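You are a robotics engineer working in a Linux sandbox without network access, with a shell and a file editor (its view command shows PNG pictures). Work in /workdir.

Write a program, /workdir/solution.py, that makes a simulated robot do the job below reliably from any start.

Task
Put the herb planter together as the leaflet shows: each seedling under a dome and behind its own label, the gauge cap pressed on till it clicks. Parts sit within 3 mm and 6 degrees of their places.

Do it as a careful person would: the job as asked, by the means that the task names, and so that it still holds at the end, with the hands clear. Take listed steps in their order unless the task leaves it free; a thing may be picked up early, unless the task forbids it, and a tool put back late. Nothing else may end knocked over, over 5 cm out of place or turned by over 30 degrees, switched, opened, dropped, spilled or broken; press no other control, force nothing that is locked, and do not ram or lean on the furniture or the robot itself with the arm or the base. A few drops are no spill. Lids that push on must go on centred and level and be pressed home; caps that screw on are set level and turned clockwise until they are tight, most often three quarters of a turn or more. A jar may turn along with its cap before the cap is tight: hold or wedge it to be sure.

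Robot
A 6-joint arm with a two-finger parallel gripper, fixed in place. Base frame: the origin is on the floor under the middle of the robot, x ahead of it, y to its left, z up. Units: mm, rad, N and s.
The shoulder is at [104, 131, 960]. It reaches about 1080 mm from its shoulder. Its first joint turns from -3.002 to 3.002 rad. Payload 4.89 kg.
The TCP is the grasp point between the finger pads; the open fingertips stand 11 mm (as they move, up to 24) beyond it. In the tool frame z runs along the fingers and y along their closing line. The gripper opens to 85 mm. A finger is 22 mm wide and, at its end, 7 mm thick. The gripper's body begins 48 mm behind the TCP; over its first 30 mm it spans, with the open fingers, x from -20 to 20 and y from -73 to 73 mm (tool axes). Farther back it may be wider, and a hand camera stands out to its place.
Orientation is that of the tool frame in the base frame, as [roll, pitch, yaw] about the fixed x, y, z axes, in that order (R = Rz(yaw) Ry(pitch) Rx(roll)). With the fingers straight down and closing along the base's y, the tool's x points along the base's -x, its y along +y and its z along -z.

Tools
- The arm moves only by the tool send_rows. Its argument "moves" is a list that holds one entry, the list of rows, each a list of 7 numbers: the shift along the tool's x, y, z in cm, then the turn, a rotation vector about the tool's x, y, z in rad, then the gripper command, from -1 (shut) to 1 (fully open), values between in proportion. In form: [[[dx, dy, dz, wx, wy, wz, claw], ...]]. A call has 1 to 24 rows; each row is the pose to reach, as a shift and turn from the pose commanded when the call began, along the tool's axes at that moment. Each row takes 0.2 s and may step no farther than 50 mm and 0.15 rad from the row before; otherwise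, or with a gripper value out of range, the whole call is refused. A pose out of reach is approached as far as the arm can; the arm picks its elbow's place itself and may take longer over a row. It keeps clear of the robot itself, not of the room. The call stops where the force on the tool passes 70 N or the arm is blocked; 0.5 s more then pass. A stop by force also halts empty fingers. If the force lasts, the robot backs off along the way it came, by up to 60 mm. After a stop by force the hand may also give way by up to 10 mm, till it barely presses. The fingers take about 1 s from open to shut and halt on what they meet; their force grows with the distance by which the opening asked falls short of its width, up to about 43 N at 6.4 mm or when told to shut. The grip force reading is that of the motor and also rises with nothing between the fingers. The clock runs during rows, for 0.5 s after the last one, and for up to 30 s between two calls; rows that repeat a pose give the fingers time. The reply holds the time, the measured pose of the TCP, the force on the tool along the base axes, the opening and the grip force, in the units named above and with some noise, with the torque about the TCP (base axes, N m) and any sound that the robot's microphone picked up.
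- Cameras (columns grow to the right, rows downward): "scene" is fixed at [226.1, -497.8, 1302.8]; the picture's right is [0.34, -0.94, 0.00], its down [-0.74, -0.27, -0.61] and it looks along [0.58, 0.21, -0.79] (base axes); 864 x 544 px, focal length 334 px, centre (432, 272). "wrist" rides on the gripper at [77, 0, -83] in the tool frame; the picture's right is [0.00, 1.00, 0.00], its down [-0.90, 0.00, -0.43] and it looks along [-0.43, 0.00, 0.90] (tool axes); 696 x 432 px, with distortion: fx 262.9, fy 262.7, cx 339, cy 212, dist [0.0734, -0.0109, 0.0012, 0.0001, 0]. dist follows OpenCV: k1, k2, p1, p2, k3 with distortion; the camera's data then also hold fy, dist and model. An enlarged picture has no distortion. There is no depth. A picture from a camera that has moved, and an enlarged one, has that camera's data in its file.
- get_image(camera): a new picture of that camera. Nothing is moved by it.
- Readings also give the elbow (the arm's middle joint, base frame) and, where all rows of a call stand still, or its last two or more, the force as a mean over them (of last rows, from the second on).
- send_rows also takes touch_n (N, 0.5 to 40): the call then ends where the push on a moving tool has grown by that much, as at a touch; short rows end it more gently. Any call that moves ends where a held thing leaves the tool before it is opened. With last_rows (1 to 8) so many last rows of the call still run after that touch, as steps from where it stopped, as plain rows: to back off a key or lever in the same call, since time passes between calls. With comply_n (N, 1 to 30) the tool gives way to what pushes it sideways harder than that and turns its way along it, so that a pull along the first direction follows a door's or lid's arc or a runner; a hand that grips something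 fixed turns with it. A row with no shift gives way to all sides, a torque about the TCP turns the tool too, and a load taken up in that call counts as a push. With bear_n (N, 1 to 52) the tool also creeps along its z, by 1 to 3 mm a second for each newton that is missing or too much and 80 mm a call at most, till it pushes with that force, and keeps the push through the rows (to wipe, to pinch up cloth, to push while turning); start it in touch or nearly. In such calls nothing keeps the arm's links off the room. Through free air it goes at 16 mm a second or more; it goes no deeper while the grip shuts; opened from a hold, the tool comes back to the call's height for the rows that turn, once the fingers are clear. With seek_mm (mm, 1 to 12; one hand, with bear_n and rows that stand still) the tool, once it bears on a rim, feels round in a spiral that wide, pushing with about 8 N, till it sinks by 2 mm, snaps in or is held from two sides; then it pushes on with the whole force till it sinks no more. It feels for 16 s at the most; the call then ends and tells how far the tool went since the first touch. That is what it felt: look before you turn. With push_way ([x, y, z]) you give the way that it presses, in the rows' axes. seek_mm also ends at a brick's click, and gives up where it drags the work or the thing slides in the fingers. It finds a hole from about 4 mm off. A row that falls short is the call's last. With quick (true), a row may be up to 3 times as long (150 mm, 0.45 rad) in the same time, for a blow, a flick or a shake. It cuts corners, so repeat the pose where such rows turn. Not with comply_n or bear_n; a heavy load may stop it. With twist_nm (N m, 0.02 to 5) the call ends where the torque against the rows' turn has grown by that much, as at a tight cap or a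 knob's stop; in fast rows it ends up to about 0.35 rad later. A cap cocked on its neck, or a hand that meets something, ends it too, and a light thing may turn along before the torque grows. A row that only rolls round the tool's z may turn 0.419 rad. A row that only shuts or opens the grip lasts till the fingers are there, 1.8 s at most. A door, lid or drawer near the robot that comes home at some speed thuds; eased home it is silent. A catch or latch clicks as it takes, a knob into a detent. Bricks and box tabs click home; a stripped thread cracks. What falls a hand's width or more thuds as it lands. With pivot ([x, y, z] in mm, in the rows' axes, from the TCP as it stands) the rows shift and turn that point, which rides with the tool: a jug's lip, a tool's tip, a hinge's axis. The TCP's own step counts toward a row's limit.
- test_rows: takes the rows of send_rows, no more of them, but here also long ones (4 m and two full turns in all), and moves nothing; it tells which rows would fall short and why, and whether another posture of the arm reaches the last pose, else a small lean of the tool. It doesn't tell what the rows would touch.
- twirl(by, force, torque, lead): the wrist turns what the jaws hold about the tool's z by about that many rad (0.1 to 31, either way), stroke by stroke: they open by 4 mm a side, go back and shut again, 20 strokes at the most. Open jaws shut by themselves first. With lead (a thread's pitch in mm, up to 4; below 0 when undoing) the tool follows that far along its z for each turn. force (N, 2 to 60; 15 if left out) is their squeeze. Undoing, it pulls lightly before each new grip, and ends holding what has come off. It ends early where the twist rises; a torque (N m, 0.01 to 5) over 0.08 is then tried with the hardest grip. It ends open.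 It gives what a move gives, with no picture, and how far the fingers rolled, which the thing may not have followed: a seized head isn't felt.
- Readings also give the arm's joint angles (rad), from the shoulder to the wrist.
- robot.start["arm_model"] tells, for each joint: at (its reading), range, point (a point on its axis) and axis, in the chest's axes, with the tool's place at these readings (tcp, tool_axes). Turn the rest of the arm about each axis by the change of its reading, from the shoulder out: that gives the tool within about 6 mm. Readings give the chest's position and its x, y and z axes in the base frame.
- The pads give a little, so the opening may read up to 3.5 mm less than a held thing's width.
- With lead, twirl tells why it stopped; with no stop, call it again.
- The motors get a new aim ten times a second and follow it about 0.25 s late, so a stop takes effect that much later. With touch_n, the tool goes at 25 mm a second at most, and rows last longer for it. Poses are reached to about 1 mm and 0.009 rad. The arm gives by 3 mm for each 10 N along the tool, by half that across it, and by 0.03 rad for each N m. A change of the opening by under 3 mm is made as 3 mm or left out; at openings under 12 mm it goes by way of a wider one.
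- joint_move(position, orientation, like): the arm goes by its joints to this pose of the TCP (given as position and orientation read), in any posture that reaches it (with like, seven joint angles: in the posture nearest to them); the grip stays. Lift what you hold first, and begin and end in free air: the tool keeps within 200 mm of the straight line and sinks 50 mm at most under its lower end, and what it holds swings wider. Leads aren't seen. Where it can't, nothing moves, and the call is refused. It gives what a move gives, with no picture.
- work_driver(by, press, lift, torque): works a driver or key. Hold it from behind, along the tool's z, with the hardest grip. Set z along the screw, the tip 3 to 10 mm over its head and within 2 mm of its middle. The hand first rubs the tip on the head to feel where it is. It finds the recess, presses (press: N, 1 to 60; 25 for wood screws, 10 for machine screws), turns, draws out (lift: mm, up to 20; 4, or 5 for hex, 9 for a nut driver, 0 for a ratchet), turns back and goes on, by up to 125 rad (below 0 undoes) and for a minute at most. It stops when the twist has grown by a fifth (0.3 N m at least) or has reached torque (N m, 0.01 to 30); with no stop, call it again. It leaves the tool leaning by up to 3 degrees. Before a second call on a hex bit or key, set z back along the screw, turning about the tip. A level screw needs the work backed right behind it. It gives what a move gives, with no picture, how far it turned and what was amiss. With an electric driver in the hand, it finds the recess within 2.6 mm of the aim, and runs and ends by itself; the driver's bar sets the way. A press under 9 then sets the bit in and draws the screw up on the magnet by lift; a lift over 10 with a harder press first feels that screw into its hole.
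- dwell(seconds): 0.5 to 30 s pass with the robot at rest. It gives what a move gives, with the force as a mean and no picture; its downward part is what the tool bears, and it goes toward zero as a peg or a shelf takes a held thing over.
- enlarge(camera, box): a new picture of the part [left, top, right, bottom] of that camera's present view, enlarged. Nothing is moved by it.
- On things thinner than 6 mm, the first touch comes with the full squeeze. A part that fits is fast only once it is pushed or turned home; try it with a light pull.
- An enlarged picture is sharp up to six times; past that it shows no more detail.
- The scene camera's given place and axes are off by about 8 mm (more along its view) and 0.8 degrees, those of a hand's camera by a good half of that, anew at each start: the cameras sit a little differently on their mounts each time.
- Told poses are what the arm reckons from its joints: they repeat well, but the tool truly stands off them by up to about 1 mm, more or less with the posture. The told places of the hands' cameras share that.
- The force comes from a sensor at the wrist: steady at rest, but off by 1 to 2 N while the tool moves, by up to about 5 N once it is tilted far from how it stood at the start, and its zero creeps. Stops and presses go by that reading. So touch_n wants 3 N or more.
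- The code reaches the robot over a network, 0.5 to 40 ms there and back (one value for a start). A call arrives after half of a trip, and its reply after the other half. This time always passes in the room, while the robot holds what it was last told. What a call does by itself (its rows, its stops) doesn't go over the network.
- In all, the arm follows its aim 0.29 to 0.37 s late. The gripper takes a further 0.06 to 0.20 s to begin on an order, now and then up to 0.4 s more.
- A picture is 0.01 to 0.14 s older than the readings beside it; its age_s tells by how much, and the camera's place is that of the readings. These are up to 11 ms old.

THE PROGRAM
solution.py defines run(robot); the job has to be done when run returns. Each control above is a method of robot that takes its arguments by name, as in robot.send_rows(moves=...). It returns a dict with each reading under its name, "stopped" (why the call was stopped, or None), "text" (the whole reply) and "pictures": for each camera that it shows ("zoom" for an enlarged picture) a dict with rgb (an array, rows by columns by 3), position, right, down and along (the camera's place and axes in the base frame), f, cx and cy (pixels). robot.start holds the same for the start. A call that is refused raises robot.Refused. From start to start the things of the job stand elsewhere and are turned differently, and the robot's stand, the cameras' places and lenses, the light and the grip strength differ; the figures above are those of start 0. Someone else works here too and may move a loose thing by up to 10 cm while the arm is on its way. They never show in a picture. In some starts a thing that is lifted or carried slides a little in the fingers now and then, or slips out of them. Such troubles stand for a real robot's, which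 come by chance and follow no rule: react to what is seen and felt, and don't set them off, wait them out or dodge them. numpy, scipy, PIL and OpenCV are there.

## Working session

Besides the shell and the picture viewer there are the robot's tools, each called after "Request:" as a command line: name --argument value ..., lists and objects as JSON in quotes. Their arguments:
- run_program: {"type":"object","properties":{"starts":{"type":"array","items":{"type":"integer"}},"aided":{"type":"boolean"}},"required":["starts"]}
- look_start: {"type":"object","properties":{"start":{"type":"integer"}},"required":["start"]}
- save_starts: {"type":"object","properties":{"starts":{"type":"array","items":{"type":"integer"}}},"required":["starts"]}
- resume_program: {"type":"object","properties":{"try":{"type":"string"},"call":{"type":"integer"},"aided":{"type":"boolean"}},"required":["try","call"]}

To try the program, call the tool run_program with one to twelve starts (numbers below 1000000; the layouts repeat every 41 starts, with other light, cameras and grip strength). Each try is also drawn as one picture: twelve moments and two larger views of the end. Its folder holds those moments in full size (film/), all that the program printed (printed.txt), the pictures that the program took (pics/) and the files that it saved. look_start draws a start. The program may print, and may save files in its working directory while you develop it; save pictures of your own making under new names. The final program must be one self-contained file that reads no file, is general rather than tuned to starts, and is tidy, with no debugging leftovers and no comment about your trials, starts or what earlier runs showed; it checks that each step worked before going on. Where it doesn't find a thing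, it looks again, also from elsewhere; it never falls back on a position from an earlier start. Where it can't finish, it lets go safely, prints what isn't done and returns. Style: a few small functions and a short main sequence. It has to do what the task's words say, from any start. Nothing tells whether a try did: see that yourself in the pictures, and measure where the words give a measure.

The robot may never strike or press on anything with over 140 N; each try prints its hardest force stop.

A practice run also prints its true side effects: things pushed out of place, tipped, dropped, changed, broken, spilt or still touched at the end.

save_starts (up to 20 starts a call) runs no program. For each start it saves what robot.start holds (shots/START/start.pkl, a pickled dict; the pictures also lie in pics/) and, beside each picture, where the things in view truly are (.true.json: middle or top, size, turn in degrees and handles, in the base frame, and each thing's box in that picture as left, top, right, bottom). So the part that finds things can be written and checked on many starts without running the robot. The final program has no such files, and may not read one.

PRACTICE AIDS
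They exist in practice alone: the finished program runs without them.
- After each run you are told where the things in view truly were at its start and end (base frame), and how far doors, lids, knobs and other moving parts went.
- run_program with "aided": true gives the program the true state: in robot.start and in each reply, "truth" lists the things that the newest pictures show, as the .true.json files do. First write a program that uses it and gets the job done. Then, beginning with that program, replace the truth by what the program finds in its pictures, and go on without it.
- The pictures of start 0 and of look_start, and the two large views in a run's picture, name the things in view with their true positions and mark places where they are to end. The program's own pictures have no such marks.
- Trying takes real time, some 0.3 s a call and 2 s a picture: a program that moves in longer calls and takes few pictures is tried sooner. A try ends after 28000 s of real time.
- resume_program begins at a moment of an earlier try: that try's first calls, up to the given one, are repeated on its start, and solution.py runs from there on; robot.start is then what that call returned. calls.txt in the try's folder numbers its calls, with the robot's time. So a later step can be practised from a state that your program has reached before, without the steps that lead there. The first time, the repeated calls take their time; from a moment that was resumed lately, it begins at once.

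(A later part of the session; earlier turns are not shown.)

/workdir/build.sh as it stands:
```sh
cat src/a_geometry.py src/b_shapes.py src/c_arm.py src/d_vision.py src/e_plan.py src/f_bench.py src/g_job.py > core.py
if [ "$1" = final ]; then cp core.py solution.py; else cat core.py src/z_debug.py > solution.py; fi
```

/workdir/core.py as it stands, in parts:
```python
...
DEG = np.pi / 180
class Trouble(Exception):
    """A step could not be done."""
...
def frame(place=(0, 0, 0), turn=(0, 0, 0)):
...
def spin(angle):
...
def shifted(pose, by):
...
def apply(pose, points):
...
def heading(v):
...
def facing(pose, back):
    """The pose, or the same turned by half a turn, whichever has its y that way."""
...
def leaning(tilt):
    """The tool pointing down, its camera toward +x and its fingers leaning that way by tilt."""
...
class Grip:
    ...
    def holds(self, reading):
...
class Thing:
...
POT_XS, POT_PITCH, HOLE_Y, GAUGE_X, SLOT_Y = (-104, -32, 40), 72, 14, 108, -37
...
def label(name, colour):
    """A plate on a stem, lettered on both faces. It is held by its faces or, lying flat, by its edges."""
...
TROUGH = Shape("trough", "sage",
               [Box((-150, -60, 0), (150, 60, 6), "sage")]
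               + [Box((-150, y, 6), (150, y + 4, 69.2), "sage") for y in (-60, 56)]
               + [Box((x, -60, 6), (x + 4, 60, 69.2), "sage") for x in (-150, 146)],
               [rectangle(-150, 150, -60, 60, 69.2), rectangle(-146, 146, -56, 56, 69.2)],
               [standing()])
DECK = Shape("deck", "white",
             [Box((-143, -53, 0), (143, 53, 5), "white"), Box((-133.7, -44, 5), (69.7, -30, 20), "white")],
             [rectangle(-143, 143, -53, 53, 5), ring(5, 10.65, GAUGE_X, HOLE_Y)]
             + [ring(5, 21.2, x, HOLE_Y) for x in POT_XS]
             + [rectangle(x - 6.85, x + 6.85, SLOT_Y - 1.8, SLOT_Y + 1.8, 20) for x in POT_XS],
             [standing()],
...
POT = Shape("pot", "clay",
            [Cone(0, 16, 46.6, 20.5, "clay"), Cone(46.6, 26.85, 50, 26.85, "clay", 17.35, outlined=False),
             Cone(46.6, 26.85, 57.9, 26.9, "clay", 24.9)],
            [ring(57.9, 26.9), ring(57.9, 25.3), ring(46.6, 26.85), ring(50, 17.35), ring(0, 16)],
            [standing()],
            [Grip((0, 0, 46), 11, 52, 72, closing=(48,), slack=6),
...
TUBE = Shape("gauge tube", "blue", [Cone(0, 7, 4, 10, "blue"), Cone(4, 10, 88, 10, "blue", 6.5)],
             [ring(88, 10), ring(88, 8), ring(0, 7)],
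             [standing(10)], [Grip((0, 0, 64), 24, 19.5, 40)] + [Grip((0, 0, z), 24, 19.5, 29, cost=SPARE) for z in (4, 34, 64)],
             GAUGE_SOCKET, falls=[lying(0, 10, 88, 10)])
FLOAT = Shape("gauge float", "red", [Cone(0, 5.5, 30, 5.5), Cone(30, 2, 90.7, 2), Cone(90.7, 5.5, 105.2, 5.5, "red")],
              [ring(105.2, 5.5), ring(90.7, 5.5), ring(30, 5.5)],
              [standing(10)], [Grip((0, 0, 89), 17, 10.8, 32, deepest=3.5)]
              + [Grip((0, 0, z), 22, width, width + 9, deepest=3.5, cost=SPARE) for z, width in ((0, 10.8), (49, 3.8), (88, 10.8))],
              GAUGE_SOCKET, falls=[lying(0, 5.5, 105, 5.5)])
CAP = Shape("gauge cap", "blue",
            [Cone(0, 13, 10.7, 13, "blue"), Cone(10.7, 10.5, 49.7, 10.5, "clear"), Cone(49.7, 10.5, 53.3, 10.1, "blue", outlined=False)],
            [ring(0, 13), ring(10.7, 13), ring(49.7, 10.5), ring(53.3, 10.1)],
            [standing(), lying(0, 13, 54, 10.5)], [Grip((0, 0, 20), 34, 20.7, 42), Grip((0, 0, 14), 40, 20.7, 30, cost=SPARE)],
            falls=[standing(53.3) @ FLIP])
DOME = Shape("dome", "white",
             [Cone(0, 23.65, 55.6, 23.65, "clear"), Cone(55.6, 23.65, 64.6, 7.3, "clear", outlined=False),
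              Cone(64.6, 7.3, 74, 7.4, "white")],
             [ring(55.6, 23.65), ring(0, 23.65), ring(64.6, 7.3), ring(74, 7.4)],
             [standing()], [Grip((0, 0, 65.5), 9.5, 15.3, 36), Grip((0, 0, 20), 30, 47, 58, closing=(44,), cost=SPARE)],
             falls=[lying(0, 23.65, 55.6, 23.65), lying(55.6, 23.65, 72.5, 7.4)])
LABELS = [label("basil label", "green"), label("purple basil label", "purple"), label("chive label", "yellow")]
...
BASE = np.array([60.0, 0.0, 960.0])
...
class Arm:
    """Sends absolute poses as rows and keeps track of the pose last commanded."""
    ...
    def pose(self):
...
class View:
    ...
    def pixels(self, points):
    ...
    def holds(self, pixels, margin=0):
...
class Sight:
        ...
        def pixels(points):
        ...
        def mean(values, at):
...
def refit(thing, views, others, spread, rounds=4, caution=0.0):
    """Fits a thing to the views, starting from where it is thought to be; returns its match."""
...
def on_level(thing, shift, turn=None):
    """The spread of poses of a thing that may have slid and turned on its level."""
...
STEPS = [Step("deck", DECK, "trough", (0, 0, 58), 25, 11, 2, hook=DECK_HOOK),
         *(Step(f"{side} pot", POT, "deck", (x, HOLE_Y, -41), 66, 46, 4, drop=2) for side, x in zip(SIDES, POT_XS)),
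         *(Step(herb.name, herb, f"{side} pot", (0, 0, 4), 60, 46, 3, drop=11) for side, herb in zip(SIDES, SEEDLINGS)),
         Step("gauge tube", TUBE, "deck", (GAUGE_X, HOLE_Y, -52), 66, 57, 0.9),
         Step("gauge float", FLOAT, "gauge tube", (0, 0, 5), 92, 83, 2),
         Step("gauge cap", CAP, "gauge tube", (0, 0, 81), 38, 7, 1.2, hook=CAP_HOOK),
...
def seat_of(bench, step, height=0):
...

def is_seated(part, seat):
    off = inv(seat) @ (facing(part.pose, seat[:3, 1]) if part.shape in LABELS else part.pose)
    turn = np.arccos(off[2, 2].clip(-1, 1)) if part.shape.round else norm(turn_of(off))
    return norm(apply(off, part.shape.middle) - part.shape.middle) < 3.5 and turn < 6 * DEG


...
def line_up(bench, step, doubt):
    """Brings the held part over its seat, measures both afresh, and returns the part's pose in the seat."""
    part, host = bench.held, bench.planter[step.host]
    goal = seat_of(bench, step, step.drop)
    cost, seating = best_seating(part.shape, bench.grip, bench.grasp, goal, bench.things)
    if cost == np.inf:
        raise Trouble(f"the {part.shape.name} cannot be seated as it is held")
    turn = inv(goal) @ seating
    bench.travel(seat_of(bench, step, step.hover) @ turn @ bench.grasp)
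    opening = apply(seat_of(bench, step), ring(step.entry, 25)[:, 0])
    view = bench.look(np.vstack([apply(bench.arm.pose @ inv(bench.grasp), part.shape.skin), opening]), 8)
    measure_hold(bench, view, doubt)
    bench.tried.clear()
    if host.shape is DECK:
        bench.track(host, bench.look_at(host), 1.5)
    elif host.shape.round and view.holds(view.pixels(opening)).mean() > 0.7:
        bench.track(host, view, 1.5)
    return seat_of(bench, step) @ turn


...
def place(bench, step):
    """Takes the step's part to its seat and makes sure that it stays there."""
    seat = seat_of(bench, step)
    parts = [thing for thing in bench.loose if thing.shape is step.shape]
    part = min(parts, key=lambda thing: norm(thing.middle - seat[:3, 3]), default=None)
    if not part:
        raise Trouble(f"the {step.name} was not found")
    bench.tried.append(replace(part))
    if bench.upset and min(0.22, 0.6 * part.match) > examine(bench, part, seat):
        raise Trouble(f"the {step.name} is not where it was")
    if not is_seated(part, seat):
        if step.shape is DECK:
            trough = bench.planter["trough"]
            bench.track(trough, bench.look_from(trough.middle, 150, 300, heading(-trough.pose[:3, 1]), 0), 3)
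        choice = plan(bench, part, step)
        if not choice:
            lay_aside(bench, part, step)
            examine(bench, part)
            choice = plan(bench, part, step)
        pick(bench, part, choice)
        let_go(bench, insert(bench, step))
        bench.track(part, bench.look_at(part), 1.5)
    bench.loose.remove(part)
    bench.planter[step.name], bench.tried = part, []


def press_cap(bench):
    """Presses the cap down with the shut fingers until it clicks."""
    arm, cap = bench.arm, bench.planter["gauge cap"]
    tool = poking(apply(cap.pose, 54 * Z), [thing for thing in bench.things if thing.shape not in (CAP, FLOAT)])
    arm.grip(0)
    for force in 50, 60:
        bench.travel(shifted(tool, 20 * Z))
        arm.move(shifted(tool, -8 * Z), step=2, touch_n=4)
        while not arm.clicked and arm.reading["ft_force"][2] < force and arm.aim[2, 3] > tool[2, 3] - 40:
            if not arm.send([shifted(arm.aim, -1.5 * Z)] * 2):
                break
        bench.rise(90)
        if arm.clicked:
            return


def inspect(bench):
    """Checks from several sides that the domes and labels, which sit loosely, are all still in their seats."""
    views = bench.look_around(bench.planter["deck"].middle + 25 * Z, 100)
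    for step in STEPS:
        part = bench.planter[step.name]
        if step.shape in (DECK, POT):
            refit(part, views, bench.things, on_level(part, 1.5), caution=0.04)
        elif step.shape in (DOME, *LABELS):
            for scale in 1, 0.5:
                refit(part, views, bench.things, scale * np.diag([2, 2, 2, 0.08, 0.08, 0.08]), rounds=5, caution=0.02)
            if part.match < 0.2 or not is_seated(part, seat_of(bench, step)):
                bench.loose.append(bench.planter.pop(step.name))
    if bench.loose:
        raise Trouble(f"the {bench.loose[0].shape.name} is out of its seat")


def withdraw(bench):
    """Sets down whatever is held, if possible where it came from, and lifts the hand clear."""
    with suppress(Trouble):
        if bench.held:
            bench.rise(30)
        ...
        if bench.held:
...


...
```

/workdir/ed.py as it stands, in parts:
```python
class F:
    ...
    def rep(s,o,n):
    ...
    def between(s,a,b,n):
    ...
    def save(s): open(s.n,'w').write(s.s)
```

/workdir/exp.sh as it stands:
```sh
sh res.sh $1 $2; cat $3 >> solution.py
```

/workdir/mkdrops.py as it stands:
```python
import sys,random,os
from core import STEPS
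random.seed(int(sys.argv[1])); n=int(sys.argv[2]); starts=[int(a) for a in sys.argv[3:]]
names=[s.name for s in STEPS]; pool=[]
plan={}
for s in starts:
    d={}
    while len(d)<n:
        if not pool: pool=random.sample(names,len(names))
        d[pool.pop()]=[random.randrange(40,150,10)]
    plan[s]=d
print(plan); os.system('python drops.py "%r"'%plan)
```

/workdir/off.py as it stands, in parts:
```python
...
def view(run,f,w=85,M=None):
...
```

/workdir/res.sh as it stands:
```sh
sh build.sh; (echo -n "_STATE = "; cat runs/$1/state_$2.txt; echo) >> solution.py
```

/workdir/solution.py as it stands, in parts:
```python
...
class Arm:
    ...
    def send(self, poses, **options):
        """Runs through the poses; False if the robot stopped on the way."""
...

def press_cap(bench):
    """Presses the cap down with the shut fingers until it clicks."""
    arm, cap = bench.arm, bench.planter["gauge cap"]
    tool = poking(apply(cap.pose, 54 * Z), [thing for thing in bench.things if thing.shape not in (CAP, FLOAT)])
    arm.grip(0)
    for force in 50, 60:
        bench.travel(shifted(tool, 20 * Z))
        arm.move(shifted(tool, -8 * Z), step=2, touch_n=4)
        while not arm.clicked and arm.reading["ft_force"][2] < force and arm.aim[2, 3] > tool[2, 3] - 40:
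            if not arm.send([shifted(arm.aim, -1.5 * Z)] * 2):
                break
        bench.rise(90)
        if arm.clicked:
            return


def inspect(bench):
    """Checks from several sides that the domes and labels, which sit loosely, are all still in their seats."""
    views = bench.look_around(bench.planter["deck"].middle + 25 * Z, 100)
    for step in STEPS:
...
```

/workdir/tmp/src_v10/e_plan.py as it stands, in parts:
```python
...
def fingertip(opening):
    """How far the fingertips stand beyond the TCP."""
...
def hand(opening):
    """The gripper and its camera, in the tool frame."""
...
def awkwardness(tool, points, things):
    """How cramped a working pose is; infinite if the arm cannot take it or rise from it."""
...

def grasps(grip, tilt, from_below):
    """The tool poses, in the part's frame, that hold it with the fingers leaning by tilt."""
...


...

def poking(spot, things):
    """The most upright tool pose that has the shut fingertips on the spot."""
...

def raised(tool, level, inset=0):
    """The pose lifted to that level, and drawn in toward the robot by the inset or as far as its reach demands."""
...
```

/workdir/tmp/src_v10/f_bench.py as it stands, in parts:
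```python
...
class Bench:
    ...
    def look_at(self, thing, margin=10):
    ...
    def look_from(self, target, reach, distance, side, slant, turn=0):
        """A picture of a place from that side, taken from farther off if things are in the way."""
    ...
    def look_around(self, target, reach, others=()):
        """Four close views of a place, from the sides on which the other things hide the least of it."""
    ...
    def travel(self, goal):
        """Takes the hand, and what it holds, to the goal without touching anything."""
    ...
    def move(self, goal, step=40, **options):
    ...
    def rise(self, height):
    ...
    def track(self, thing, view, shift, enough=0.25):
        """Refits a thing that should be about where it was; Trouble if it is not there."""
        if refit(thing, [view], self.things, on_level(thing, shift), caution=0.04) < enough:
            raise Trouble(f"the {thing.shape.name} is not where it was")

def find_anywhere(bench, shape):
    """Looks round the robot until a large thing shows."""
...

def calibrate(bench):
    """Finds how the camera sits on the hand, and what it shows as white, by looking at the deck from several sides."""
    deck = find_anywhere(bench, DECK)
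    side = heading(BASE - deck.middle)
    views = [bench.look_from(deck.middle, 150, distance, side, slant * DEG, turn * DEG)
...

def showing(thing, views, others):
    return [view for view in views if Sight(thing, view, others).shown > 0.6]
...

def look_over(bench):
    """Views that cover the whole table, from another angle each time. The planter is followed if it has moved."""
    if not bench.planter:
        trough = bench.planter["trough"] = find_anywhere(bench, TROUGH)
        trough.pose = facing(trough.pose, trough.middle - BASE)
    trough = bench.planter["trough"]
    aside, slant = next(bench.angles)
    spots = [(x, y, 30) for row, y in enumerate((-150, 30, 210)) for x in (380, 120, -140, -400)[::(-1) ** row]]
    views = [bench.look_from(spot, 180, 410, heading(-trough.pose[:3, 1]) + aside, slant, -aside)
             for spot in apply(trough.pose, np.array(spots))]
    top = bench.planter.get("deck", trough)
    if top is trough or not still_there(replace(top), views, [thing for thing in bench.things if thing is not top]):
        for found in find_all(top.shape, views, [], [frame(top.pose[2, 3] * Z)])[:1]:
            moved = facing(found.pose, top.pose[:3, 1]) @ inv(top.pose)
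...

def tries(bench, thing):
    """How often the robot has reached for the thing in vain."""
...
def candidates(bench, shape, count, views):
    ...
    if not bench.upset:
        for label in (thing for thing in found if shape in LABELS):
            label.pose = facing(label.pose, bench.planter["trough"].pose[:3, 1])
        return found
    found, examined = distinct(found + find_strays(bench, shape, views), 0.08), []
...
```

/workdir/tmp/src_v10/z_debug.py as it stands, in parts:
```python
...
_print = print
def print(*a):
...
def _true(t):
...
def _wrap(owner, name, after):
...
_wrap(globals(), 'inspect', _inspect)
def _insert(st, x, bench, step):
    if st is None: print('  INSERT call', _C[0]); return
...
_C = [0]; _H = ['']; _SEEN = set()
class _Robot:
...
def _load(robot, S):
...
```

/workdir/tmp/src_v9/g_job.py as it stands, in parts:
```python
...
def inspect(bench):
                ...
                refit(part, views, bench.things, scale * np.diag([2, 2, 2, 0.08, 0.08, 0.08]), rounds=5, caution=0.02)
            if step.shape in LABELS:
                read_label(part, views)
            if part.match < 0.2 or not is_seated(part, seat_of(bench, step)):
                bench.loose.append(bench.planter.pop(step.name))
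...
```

```bash
cd /workdir && cat ed.py && cat > tmp/p1.py <<'EOF'
from ed import F
f = F('f_bench')
f.rep('''        if refit(thing, [view], self.things, on_level(thing, shift), caution=0.04) < enough:
            raise''', '''        known = thing.pose
        if refit(thing, [view], self.things, on_level(thing, shift), caution=0.04) < enough:
            thing.pose = known
            raise''')
f.rep('''def showing(thing, views, others):''', '''def find_trough(bench):
    """Finds the trough and measures it from above. Its front is the side toward the robot."""
    trough = find_anywhere(bench, TROUGH)
    trough.pose = facing(trough.pose, trough.middle - BASE)
    bench.track(trough, bench.look_from(trough.middle, 150, 300, heading(-trough.pose[:3, 1]), 0), 4, 0.4)
    bench.planter["trough"] = trough


def showing(thing, views, others):''')
f.between('def look_over(bench):', 'def tries(bench, thing):', '''def look_over(bench):
    """Views that cover the whole table, from another angle each time."""
    trough, (aside, slant), views = bench.planter["trough"].pose, next(bench.angles), []
    spots = [(x, y, 30) for row, y in enumerate((-150, 30, 210)) for x in (380, 120, -140, -400)[::(-1) ** row]]
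    for spot in apply(trough, np.array(spots)):
        with suppress(Trouble):
            views.append(bench.look_from(spot, 180, 410, heading(-trough[:3, 1]) + aside, slant, -aside))
    if not views:
        raise Trouble("the table cannot be looked at")
    return views


''')
f.rep('''        for label in (thing for thing in found if shape in LABELS):
            label.pose = facing(label.pose, bench.planter["trough"].pose[:3, 1])
''', '')
g = F('g_job')
g.rep('''def is_seated(part, seat):''', '''def is_seated(part, seat, within=3.5, degrees=6):''')
g.rep('''< 3.5 and turn < 6 * DEG''', '''< within and turn < degrees * DEG''')
g.rep('''    if host.shape is DECK:
        bench.track(host, bench.look_at(host), 1.5)
    elif host.shape.round and view.holds(view.pixels(opening)).mean() > 0.7:
        bench.track(host, view, 1.5)
''', '''    with suppress(Trouble):  # a host that is out of sight from here keeps its last measured place
        if host.shape is DECK:
            bench.track(host, bench.look_at(host), 1.5)
        elif host.shape.round and view.holds(view.pixels(opening)).mean() > 0.7:
            bench.track(host, view, 1.5)
''')
g.rep('''        if step.shape is DECK:
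            trough = bench.planter["trough"]
            bench.track(trough, bench.look_from(trough.middle, 150, 300, heading(-trough.pose[:3, 1]), 0), 3)
''', '''        if step.shape in LABELS:
            part.pose = facing(part.pose, seat[:3, 1])
''')
g.between('def inspect(bench):', 'def withdraw(bench):', '''def review(bench):
    """Measures afresh, from several sides, how the parts sit in the planter."""
    views = bench.look_around(bench.planter["deck"].middle + 25 * Z, 100)
    for part in bench.planter.values():
        if part.shape in (DECK, POT):
            refit(part, views, bench.things, on_level(part, 1.5), caution=0.04)
        elif part.shape in (CAP, DOME, *LABELS):
            for scale in 1, 0.5:
                refit(part, views, bench.things, scale * np.diag([2, 2, 2, 0.08, 0.08, 0.08]), rounds=5, caution=0.02)


def right_gauge(bench):
    """Stands the gauge upright in its hole: while it leans, the fingers close on its cap from two sides."""
    grip, others = CAP.grips[0], [thing for thing in bench.things if thing.shape not in (TUBE, FLOAT, CAP)]
    for _ in range(3):
        review(bench)
        seat = bench.planter["deck"].pose @ frame((GAUGE_X, HOLE_Y, 29))
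        if is_seated(bench.planter["gauge cap"], seat, within=2, degrees=2):
            return
        for turns in (0, 180), (90, 270):
            tools = [seat @ grasp for tilt in range(-40, 41, 10) for grasp in grasps(replace(grip, turns=turns), tilt * DEG)]
            tool = most_upright(tools, grip.wide, others)
            bench.arm.opening = grip.wide
            bench.travel(shifted(tool, 60 * Z))
            bench.move(tool, step=4, touch_n=4)
            bench.arm.grip(0)
            bench.arm.grip(grip.wide)
            bench.rise(60)


def inspect(bench):
    """Checks that the gauge, the domes and the labels, which sit loosely, are all still as they belong."""
    right_gauge(bench)
    for step in (step for step in STEPS if step.shape in (DOME, *LABELS)):
        part = bench.planter[step.name]
        if part.match < 0.2 or not is_seated(part, seat_of(bench, step)):
            bench.loose.append(bench.planter.pop(step.name))
    if bench.loose:
        raise Trouble(f"the {bench.loose[0].shape.name} is out of its seat")


''')
g.rep('''            press_cap(bench)
    inspect''', '''            press_cap(bench)
            right_gauge(bench)
    inspect''')
g.rep('''                calibrate(bench)
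''', '''                calibrate(bench)
            if not bench.planter:
                find_trough(bench)
''')
e = F('e_plan')
e.rep('def grasps(grip, tilt, from_below):', 'def grasps(grip, tilt, from_below=0):')
e.between('def poking(spot, things):', 'def raised(tool, level, inset=0):', '''def most_upright(tools, opening, things):
    """The most upright of the tool poses in which the hand has room at that opening."""
    points = hand(opening).hull
    cost, tool = min(((awkwardness(tool, points, things) + 1e4 * (1 + tool[2, 2]), tool) for tool in tools), key=itemgetter(0))
    if cost == np.inf:
        raise Trouble("the fingers cannot get to a part")
    return tool


def poking(spot, things):
    """A tool pose that has the shut fingertips on the spot."""
    return most_upright([frame(spot + 11 * abs(np.sin(tilt)) * Z) @ spin(turn) @ leaning(tilt) @ frame(-fingertip(0) * Z)
                         for tilt, turn in product(np.arange(-70, 71, 10) * DEG, np.arange(0, 360, 15) * DEG)], 0, things)


''')
z = F('z_debug')
z.rep('''def _insert(st''', '''def _review(st, x, bench):
    if st != 'ok': return
    p = bench.planter['gauge cap']; off = inv(bench.planter['deck'].pose @ frame((GAUGE_X, HOLE_Y, 29))) @ p.pose
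    print('   GAUGE', apply(off, p.shape.middle) - p.shape.middle, 'tilt %.1f' % (np.arccos(min(1, off[2, 2])) / DEG), 'm%.2f' % p.match, _true(p), '| tube', _true(Thing(TUBE, seat_of(bench, STEPS[7]))), 'call', _C[0])
_wrap(globals(), 'review', _review)
def _insert(st''')
EOF
python tmp/p1.py && sed -n '/^def most_upright/,/^def raised/p' src/e_plan.py | tail -8; sed -n '/^def look_over/,/^def tries/p' src/f_bench.py | tail -6;  cat > tmp/e1.py <<'EOF'
def run(robot):
    b = _load(_Robot(robot), _STATE)
    right_gauge(b)
    for l in open('log.txt'):
        if 'GAUGE' in l or 'stop' in l: _print(l.strip())
EOF
sh exp.sh 059_start62 251 tmp/e1.py; python -c "import solution"
```

```text
class F:
    def __init__(s,n): s.n='/workdir/src/'+n+'.py'; s.s=open(s.n).read()
    def rep(s,o,n):
        assert s.s.count(o)==1,(s.s.count(o),o); s.s=s.s.replace(o,n); s.save(); return s
    def between(s,a,b,n):
        i=s.s.index(a); j=s.s.index(b,i) if b else len(s.s); s.s=s.s[:i]+n+s.s[j:]; s.save(); return s
    def save(s): open(s.n,'w').write(s.s)

def poking(spot, things):
    """A tool pose that has the shut fingertips on the spot."""
    return most_upright([frame(spot + 11 * abs(np.sin(tilt)) * Z) @ spin(turn) @ leaning(tilt) @ frame(-fingertip(0) * Z)
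                         for tilt, turn in product(np.arange(-70, 71, 10) * DEG, np.arange(0, 360, 15) * DEG)], 0, things)


def raised(tool, level, inset=0):
    if not views:
        raise Trouble("the table cannot be looked at")
    return views


def tries(bench, thing):
```

Request:
resume_program --try "059_start62" --call 251 --aided true

```text
start 62: the program ran to its end; ended at 491 s after 27 calls; force stops 0; side effects: none; picture: runs/061_start62/film.png
truly, at the start (base frame, mm): planter deck middle [631.0, -261.0, 750.0], turned -129.0 degrees; planter pot middle [1062.0, -340.0, 769.0], turned -132.0 degrees; basil seedling middle [1000.0, -123.0, 791.0], turned -130.0 degrees; basil label middle [466.0, -639.0, 774.0], turned -139.0 degrees; seedling dome middle [517.0, -462.0, 777.0], turned -130.0 degrees; planter pot middle [876.0, -30.0, 769.0], turned -178.0 degrees; purple basil seedling middle [954.0, -178.0, 791.0], turned -130.0 degrees; purple basil label middle [578.0, -540.0, 774.0], turned -139.0 degrees; seedling dome middle [439.0, -495.0, 777.0], turned -114.0 degrees; planter pot middle [763.0, -97.0, 769.0], turned -123.0 degrees; chive seedling middle [1046.0, -67.0, 794.0], turned -130.0 degrees; chive label middle [522.0, -590.0, 774.0], turned -139.0 degrees; seedling dome middle [360.0, -559.0, 777.0], turned -115.0 degrees; gauge tube middle [589.0, -605.0, 794.0], turned -139.0 degrees; gauge float middle [529.0, -658.0, 803.0], turned -139.0 degrees; gauge cap middle [417.0, -403.0, 752.0], turned 147.0 degrees
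truly, at the end (base frame, mm): planter deck middle [739.0, -356.0, 808.0], turned -135.0 degrees; planter pot middle [771.0, -344.0, 786.0], turned -97.0 degrees; basil seedling middle [822.0, -293.0, 807.0], turned 178.0 degrees; basil label middle [466.0, -639.0, 774.0], turned -139.0 degrees; seedling dome middle [517.0, -462.0, 777.0], turned -130.0 degrees; planter pot middle [720.0, -394.0, 786.0], turned 107.0 degrees; purple basil seedling middle [770.0, -344.0, 807.0], turned -147.0 degrees; purple basil label middle [578.0, -540.0, 774.0], turned -139.0 degrees; seedling dome middle [439.0, -495.0, 777.0], turned -114.0 degrees; planter pot middle [823.0, -293.0, 786.0], turned -98.0 degrees; chive seedling middle [720.0, -394.0, 810.0], turned -162.0 degrees; chive label middle [522.0, -590.0, 774.0], turned -139.0 degrees; seedling dome middle [360.0, -559.0, 777.0], turned -115.0 degrees; gauge tube middle [674.0, -443.0, 790.0], turned -111.0 degrees; gauge float middle [673.0, -442.0, 804.0], turned -114.0 degrees; gauge cap middle [672.0, -442.0, 855.0], turned 144.0 degrees
GAUGE [ 1.1 -8.2 -0.1] tilt 8.5 m0.60 ERR [ 0.9 -1. ] 1.2 tilt 8 | tube ERR [-0.6 -1.1] 1.0 tilt 8 call 260
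GAUGE [-0.5 -0.3  0.1] tilt 0.9 m0.54 ERR [ 0.7 -1.5] 0.1 tilt 1 | tube ERR [-1.5 -1.1] -0.0 tilt 1 call 278
```

```bash
cd /workdir && cat > tmp/e1.py <<'EOF'
def _tr(b, tag):
    b.robot.enlarge(camera='scene', box=[0., 0., 864., 544.])
    print('Stopped', tag, b.arm.pose[:3, 3], ' | '.join('%s %s t%s %s' % (o['name'][-5:], o['centre'], o['tilt'], o['foot_top_z']) for o in _T if o['name'].split()[-1] in ('cap', 'tube', 'deck')))
_og = Arm.grip
def run(robot):
    b = _load(_Robot(robot), _STATE); _tr(b, 'start')
    def g(s, o): _og(s, o); _tr(b, 'grip')
    Arm.grip = g
    right_gauge(b); _tr(b, 'righted'); b.arm.clicked = False; press_cap(b); _tr(b, 'pressed %s' % b.arm.clicked)
EOF
sh exp.sh 059_start62 251 tmp/e1.py; sed -n 243,252p runs/061_start62/calls.txt
```

```text
243 432.7 s send_rows
244 435.1 s send_rows
245 438.3 s send_rows
246 439.5 s send_rows
247 440.8 s send_rows
248 442.0 s send_rows
249 443.3 s send_rows
250 444.5 s send_rows
251 447.1 s send_rows
252 449.6 s send_rows
```

Request:
resume_program --try "059_start62" --call 251 --aided true

```text
start 62: the program ran to its end; ended at 508 s after 43 calls; force stops 0; side effects: none; picture: runs/062_start62/film.png
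truly, at the start (base frame, mm): planter deck middle [631.0, -261.0, 750.0], turned -129.0 degrees; planter pot middle [1062.0, -340.0, 769.0], turned -132.0 degrees; basil seedling middle [1000.0, -123.0, 791.0], turned -130.0 degrees; basil label middle [466.0, -639.0, 774.0], turned -139.0 degrees; seedling dome middle [517.0, -462.0, 777.0], turned -130.0 degrees; planter pot middle [876.0, -30.0, 769.0], turned -178.0 degrees; purple basil seedling middle [954.0, -178.0, 791.0], turned -130.0 degrees; purple basil label middle [578.0, -540.0, 774.0], turned -139.0 degrees; seedling dome middle [439.0, -495.0, 777.0], turned -114.0 degrees; planter pot middle [763.0, -97.0, 769.0], turned -123.0 degrees; chive seedling middle [1046.0, -67.0, 794.0], turned -130.0 degrees; chive label middle [522.0, -590.0, 774.0], turned -139.0 degrees; seedling dome middle [360.0, -559.0, 777.0], turned -115.0 degrees; gauge tube middle [589.0, -605.0, 794.0], turned -139.0 degrees; gauge float middle [529.0, -658.0, 803.0], turned -139.0 degrees; gauge cap middle [417.0, -403.0, 752.0], turned 147.0 degrees
truly, at the end (base frame, mm): planter deck middle [739.0, -357.0, 808.0], turned -135.0 degrees; planter pot middle [771.0, -344.0, 786.0], turned -97.0 degrees; basil seedling middle [822.0, -293.0, 807.0], turned 178.0 degrees; basil label middle [466.0, -639.0, 774.0], turned -139.0 degrees; seedling dome middle [517.0, -462.0, 777.0], turned -130.0 degrees; planter pot middle [720.0, -394.0, 786.0], turned 107.0 degrees; purple basil seedling middle [770.0, -344.0, 807.0], turned -147.0 degrees; purple basil label middle [578.0, -540.0, 774.0], turned -139.0 degrees; seedling dome middle [439.0, -495.0, 777.0], turned -114.0 degrees; planter pot middle [823.0, -293.0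, 786.0], turned -97.0 degrees; chive seedling middle [720.0, -395.0, 810.0], turned -162.0 degrees; chive label middle [522.0, -590.0, 774.0], turned -139.0 degrees; seedling dome middle [360.0, -559.0, 777.0], turned -115.0 degrees; gauge tube middle [674.0, -443.0, 790.0], turned -113.0 degrees; gauge float middle [674.0, -443.0, 804.0], turned -119.0 degrees; gauge cap middle [673.0, -442.0, 853.0], turned 143.0 degrees
[252] Stopped start [ 671.  -440.8  988.4]  deck [739.0, -356.0, 808.0] t0 [798.0, 818.0] |  tube [673.0, -443.0, 791.0] t8 [745.0, 836.0] | e cap [665.0, -438.0, 854.0] t8 [826.0, 883.0]
[264] Stopped grip [ 672.4 -443.7  871.6]  deck [739.0, -356.0, 808.0] t0 [798.0, 818.0] |  tube [673.0, -443.0, 790.0] t2 [746.0, 835.0] | e cap [671.0, -444.0, 855.0] t2 [828.0, 883.0]
[266] Stopped grip [ 672.4 -443.7  871.7]  deck [739.0, -356.0, 808.0] t0 [798.0, 818.0] |  tube [674.0, -443.0, 790.0] t2 [746.0, 835.0] | e cap [672.0, -442.0, 855.0] t2 [827.0, 882.0]
[271] Stopped grip [ 672.3 -444.2  871.1]  deck [739.0, -356.0, 808.0] t0 [798.0, 818.0] |  tube [673.0, -443.0, 790.0] t2 [746.0, 835.0] | e cap [671.0, -442.0, 855.0] t2 [827.0, 882.0]
[273] Stopped grip [ 672.3 -444.2  871.1]  deck [739.0, -356.0, 808.0] t0 [798.0, 818.0] |  tube [674.0, -443.0, 790.0] t2 [746.0, 835.0] | e cap [672.0, -442.0, 855.0] t2 [827.0, 882.0]
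[283] Stopped righted [ 685.  -415.4 1007.8]  deck [739.0, -356.0, 808.0] t0 [798.0, 818.0] |  tube [674.0, -443.0, 790.0] t2 [746.0, 835.0] | e cap [672.0, -442.0, 855.0] t2 [827.0, 882.0]
[285] Stopped grip [ 685.  -415.2 1007.9]  deck [739.0, -356.0, 808.0] t0 [798.0, 818.0] |  tube [674.0, -443.0, 790.0] t2 [746.0, 835.0] | e cap [672.0, -442.0, 855.0] t2 [827.0, 882.0]
[294] Stopped pressed True [ 671.3 -441.9  987.9]  deck [739.0, -357.0, 808.0] t0 [798.0, 818.0] |  tube [674.0, -443.0, 790.0] t1 [746.0, 834.0] | e cap [673.0, -442.0, 853.0] t1 [826.0, 881.0]
```

```bash
cd /workdir && cat > tmp/p1.py <<'EOF'
from ed import F
g = F('g_job')
i = g.s.index('def press_cap(bench):'); j = g.s.index('def review(bench):')
g.s = g.s[:i] + g.s[j:]; g.save()
g.rep('''def inspect(bench):''', '''def press_cap(bench):
    """Presses the cap straight down with the shut fingers until it clicks."""
    arm, others = bench.arm, [thing for thing in bench.things if thing.shape not in (CAP, FLOAT)]
    right_gauge(bench)
    for force in 50, 60, 60:
        if arm.clicked:
            return
        tool = poking(apply(bench.planter["gauge cap"].pose, 54 * Z), others)
        arm.grip(0)
        bench.travel(shifted(tool, 20 * Z))
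        arm.move(shifted(tool, -8 * Z), step=2, touch_n=4)
        while not arm.clicked and arm.reading["ft_force"][2] < force and arm.aim[2, 3] > tool[2, 3] - 40:
            if not arm.send([shifted(arm.aim, -1.5 * Z)] * 2):
                break
        bench.rise(90)
        right_gauge(bench)


def inspect(bench):''')
g.rep('''            press_cap(bench)
            right_gauge(bench)
''', '''            press_cap(bench)
''')
g.rep('''    grip, others = CAP.grips[0], [thing for thing in bench.things if thing.shape not in (TUBE, FLOAT, CAP)]
''', '''    cap, grip = bench.planter["gauge cap"], CAP.grips[0]
    others = [thing for thing in bench.things if thing.shape not in (TUBE, FLOAT, CAP)]
''')
g.rep('''is_seated(bench.planter["gauge cap"], seat, within=2, degrees=2)''', '''is_seated(cap, seat, within=2, degrees=2)''')
g.rep('''            bench.arm.grip(grip.wide)
            bench.rise(60)
''', '''            bench.arm.grip(grip.wide)
            bench.rise(60)
        cap.pose = seat
''')
EOF
python tmp/p1.py; cat drops.py; python mkdrops.py 11 4 1 2 6 7 10 12 14 && python -c "import solution"; tail -3 solution.py | cut -c1-600
```

```text
# usage: python drops.py "{start: {step: [distances]}}"  -> practice build with injected drops
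import pickle,sys,os
os.system('sh build.sh')
plan=eval(sys.argv[1]); out={}
for s,d in plan.items():
    p=pickle.load(open(f'shots/{s}/start.pkl','rb'))['pictures']['scene']['position']
    out[tuple(round(float(x)) for x in p)]=d
open('solution.py','a').write(f'''
_run2 = run
def run(robot):
    _DROPS.update({out!r}.get(tuple(round(float(x)) for x in robot.start['pictures']['scene']['position']), {{}}))
    _SKIP['on'] = True; _run2(robot)
''')
{1: {'left dome': [60], 'purple basil seedling': [50], 'deck': [120], 'left pot': [140]}, 2: {'gauge cap': [40], 'basil seedling': [130], 'chive seedling': [100], 'middle pot': [110]}, 6: {'right pot': [140], 'chive label': [130], 'middle dome': [140], 'gauge tube': [60]}, 7: {'right dome': [130], 'gauge float': [40], 'basil label': [120], 'purple basil label': [50]}, 10: {'left dome': [40], 'right dome': [140], 'middle pot': [50], 'gauge float': [110]}, 12: {'chive seedling': [140], 'chive label': [80], 'basil seedling': [100], 'middle dome': [120]}, 14: {'purple basil seedling': [50], 'gauge tube': [80], 'purple basil label': [90], 'gauge cap': [70]}}
def run(robot):
    _DROPS.update({(223, -645, 1462): {'left dome': [60], 'purple basil seedling': [50], 'deck': [120], 'left pot': [140]}, (400, -497, 1461): {'gauge cap': [40], 'basil seedling': [130], 'chive seedling': [100], 'middle pot': [110]}, (223, -646, 1462): {'right pot': [140], 'chive label': [130], 'middle dome': [140], 'gauge tube': [60]}, (224, -647, 1462): {'right dome': [130], 'gauge float': [40], 'basil label': [120], 'purple basil label': [50]}, (398, -644, 1463): {'left dome': [40], 'right dome': [140], 'middle pot': [50], 'gauge float': [110]}, (402, -502, 1461): {'chive seedling': [140],
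    _SKIP['on'] = True; _run2(robot)
```

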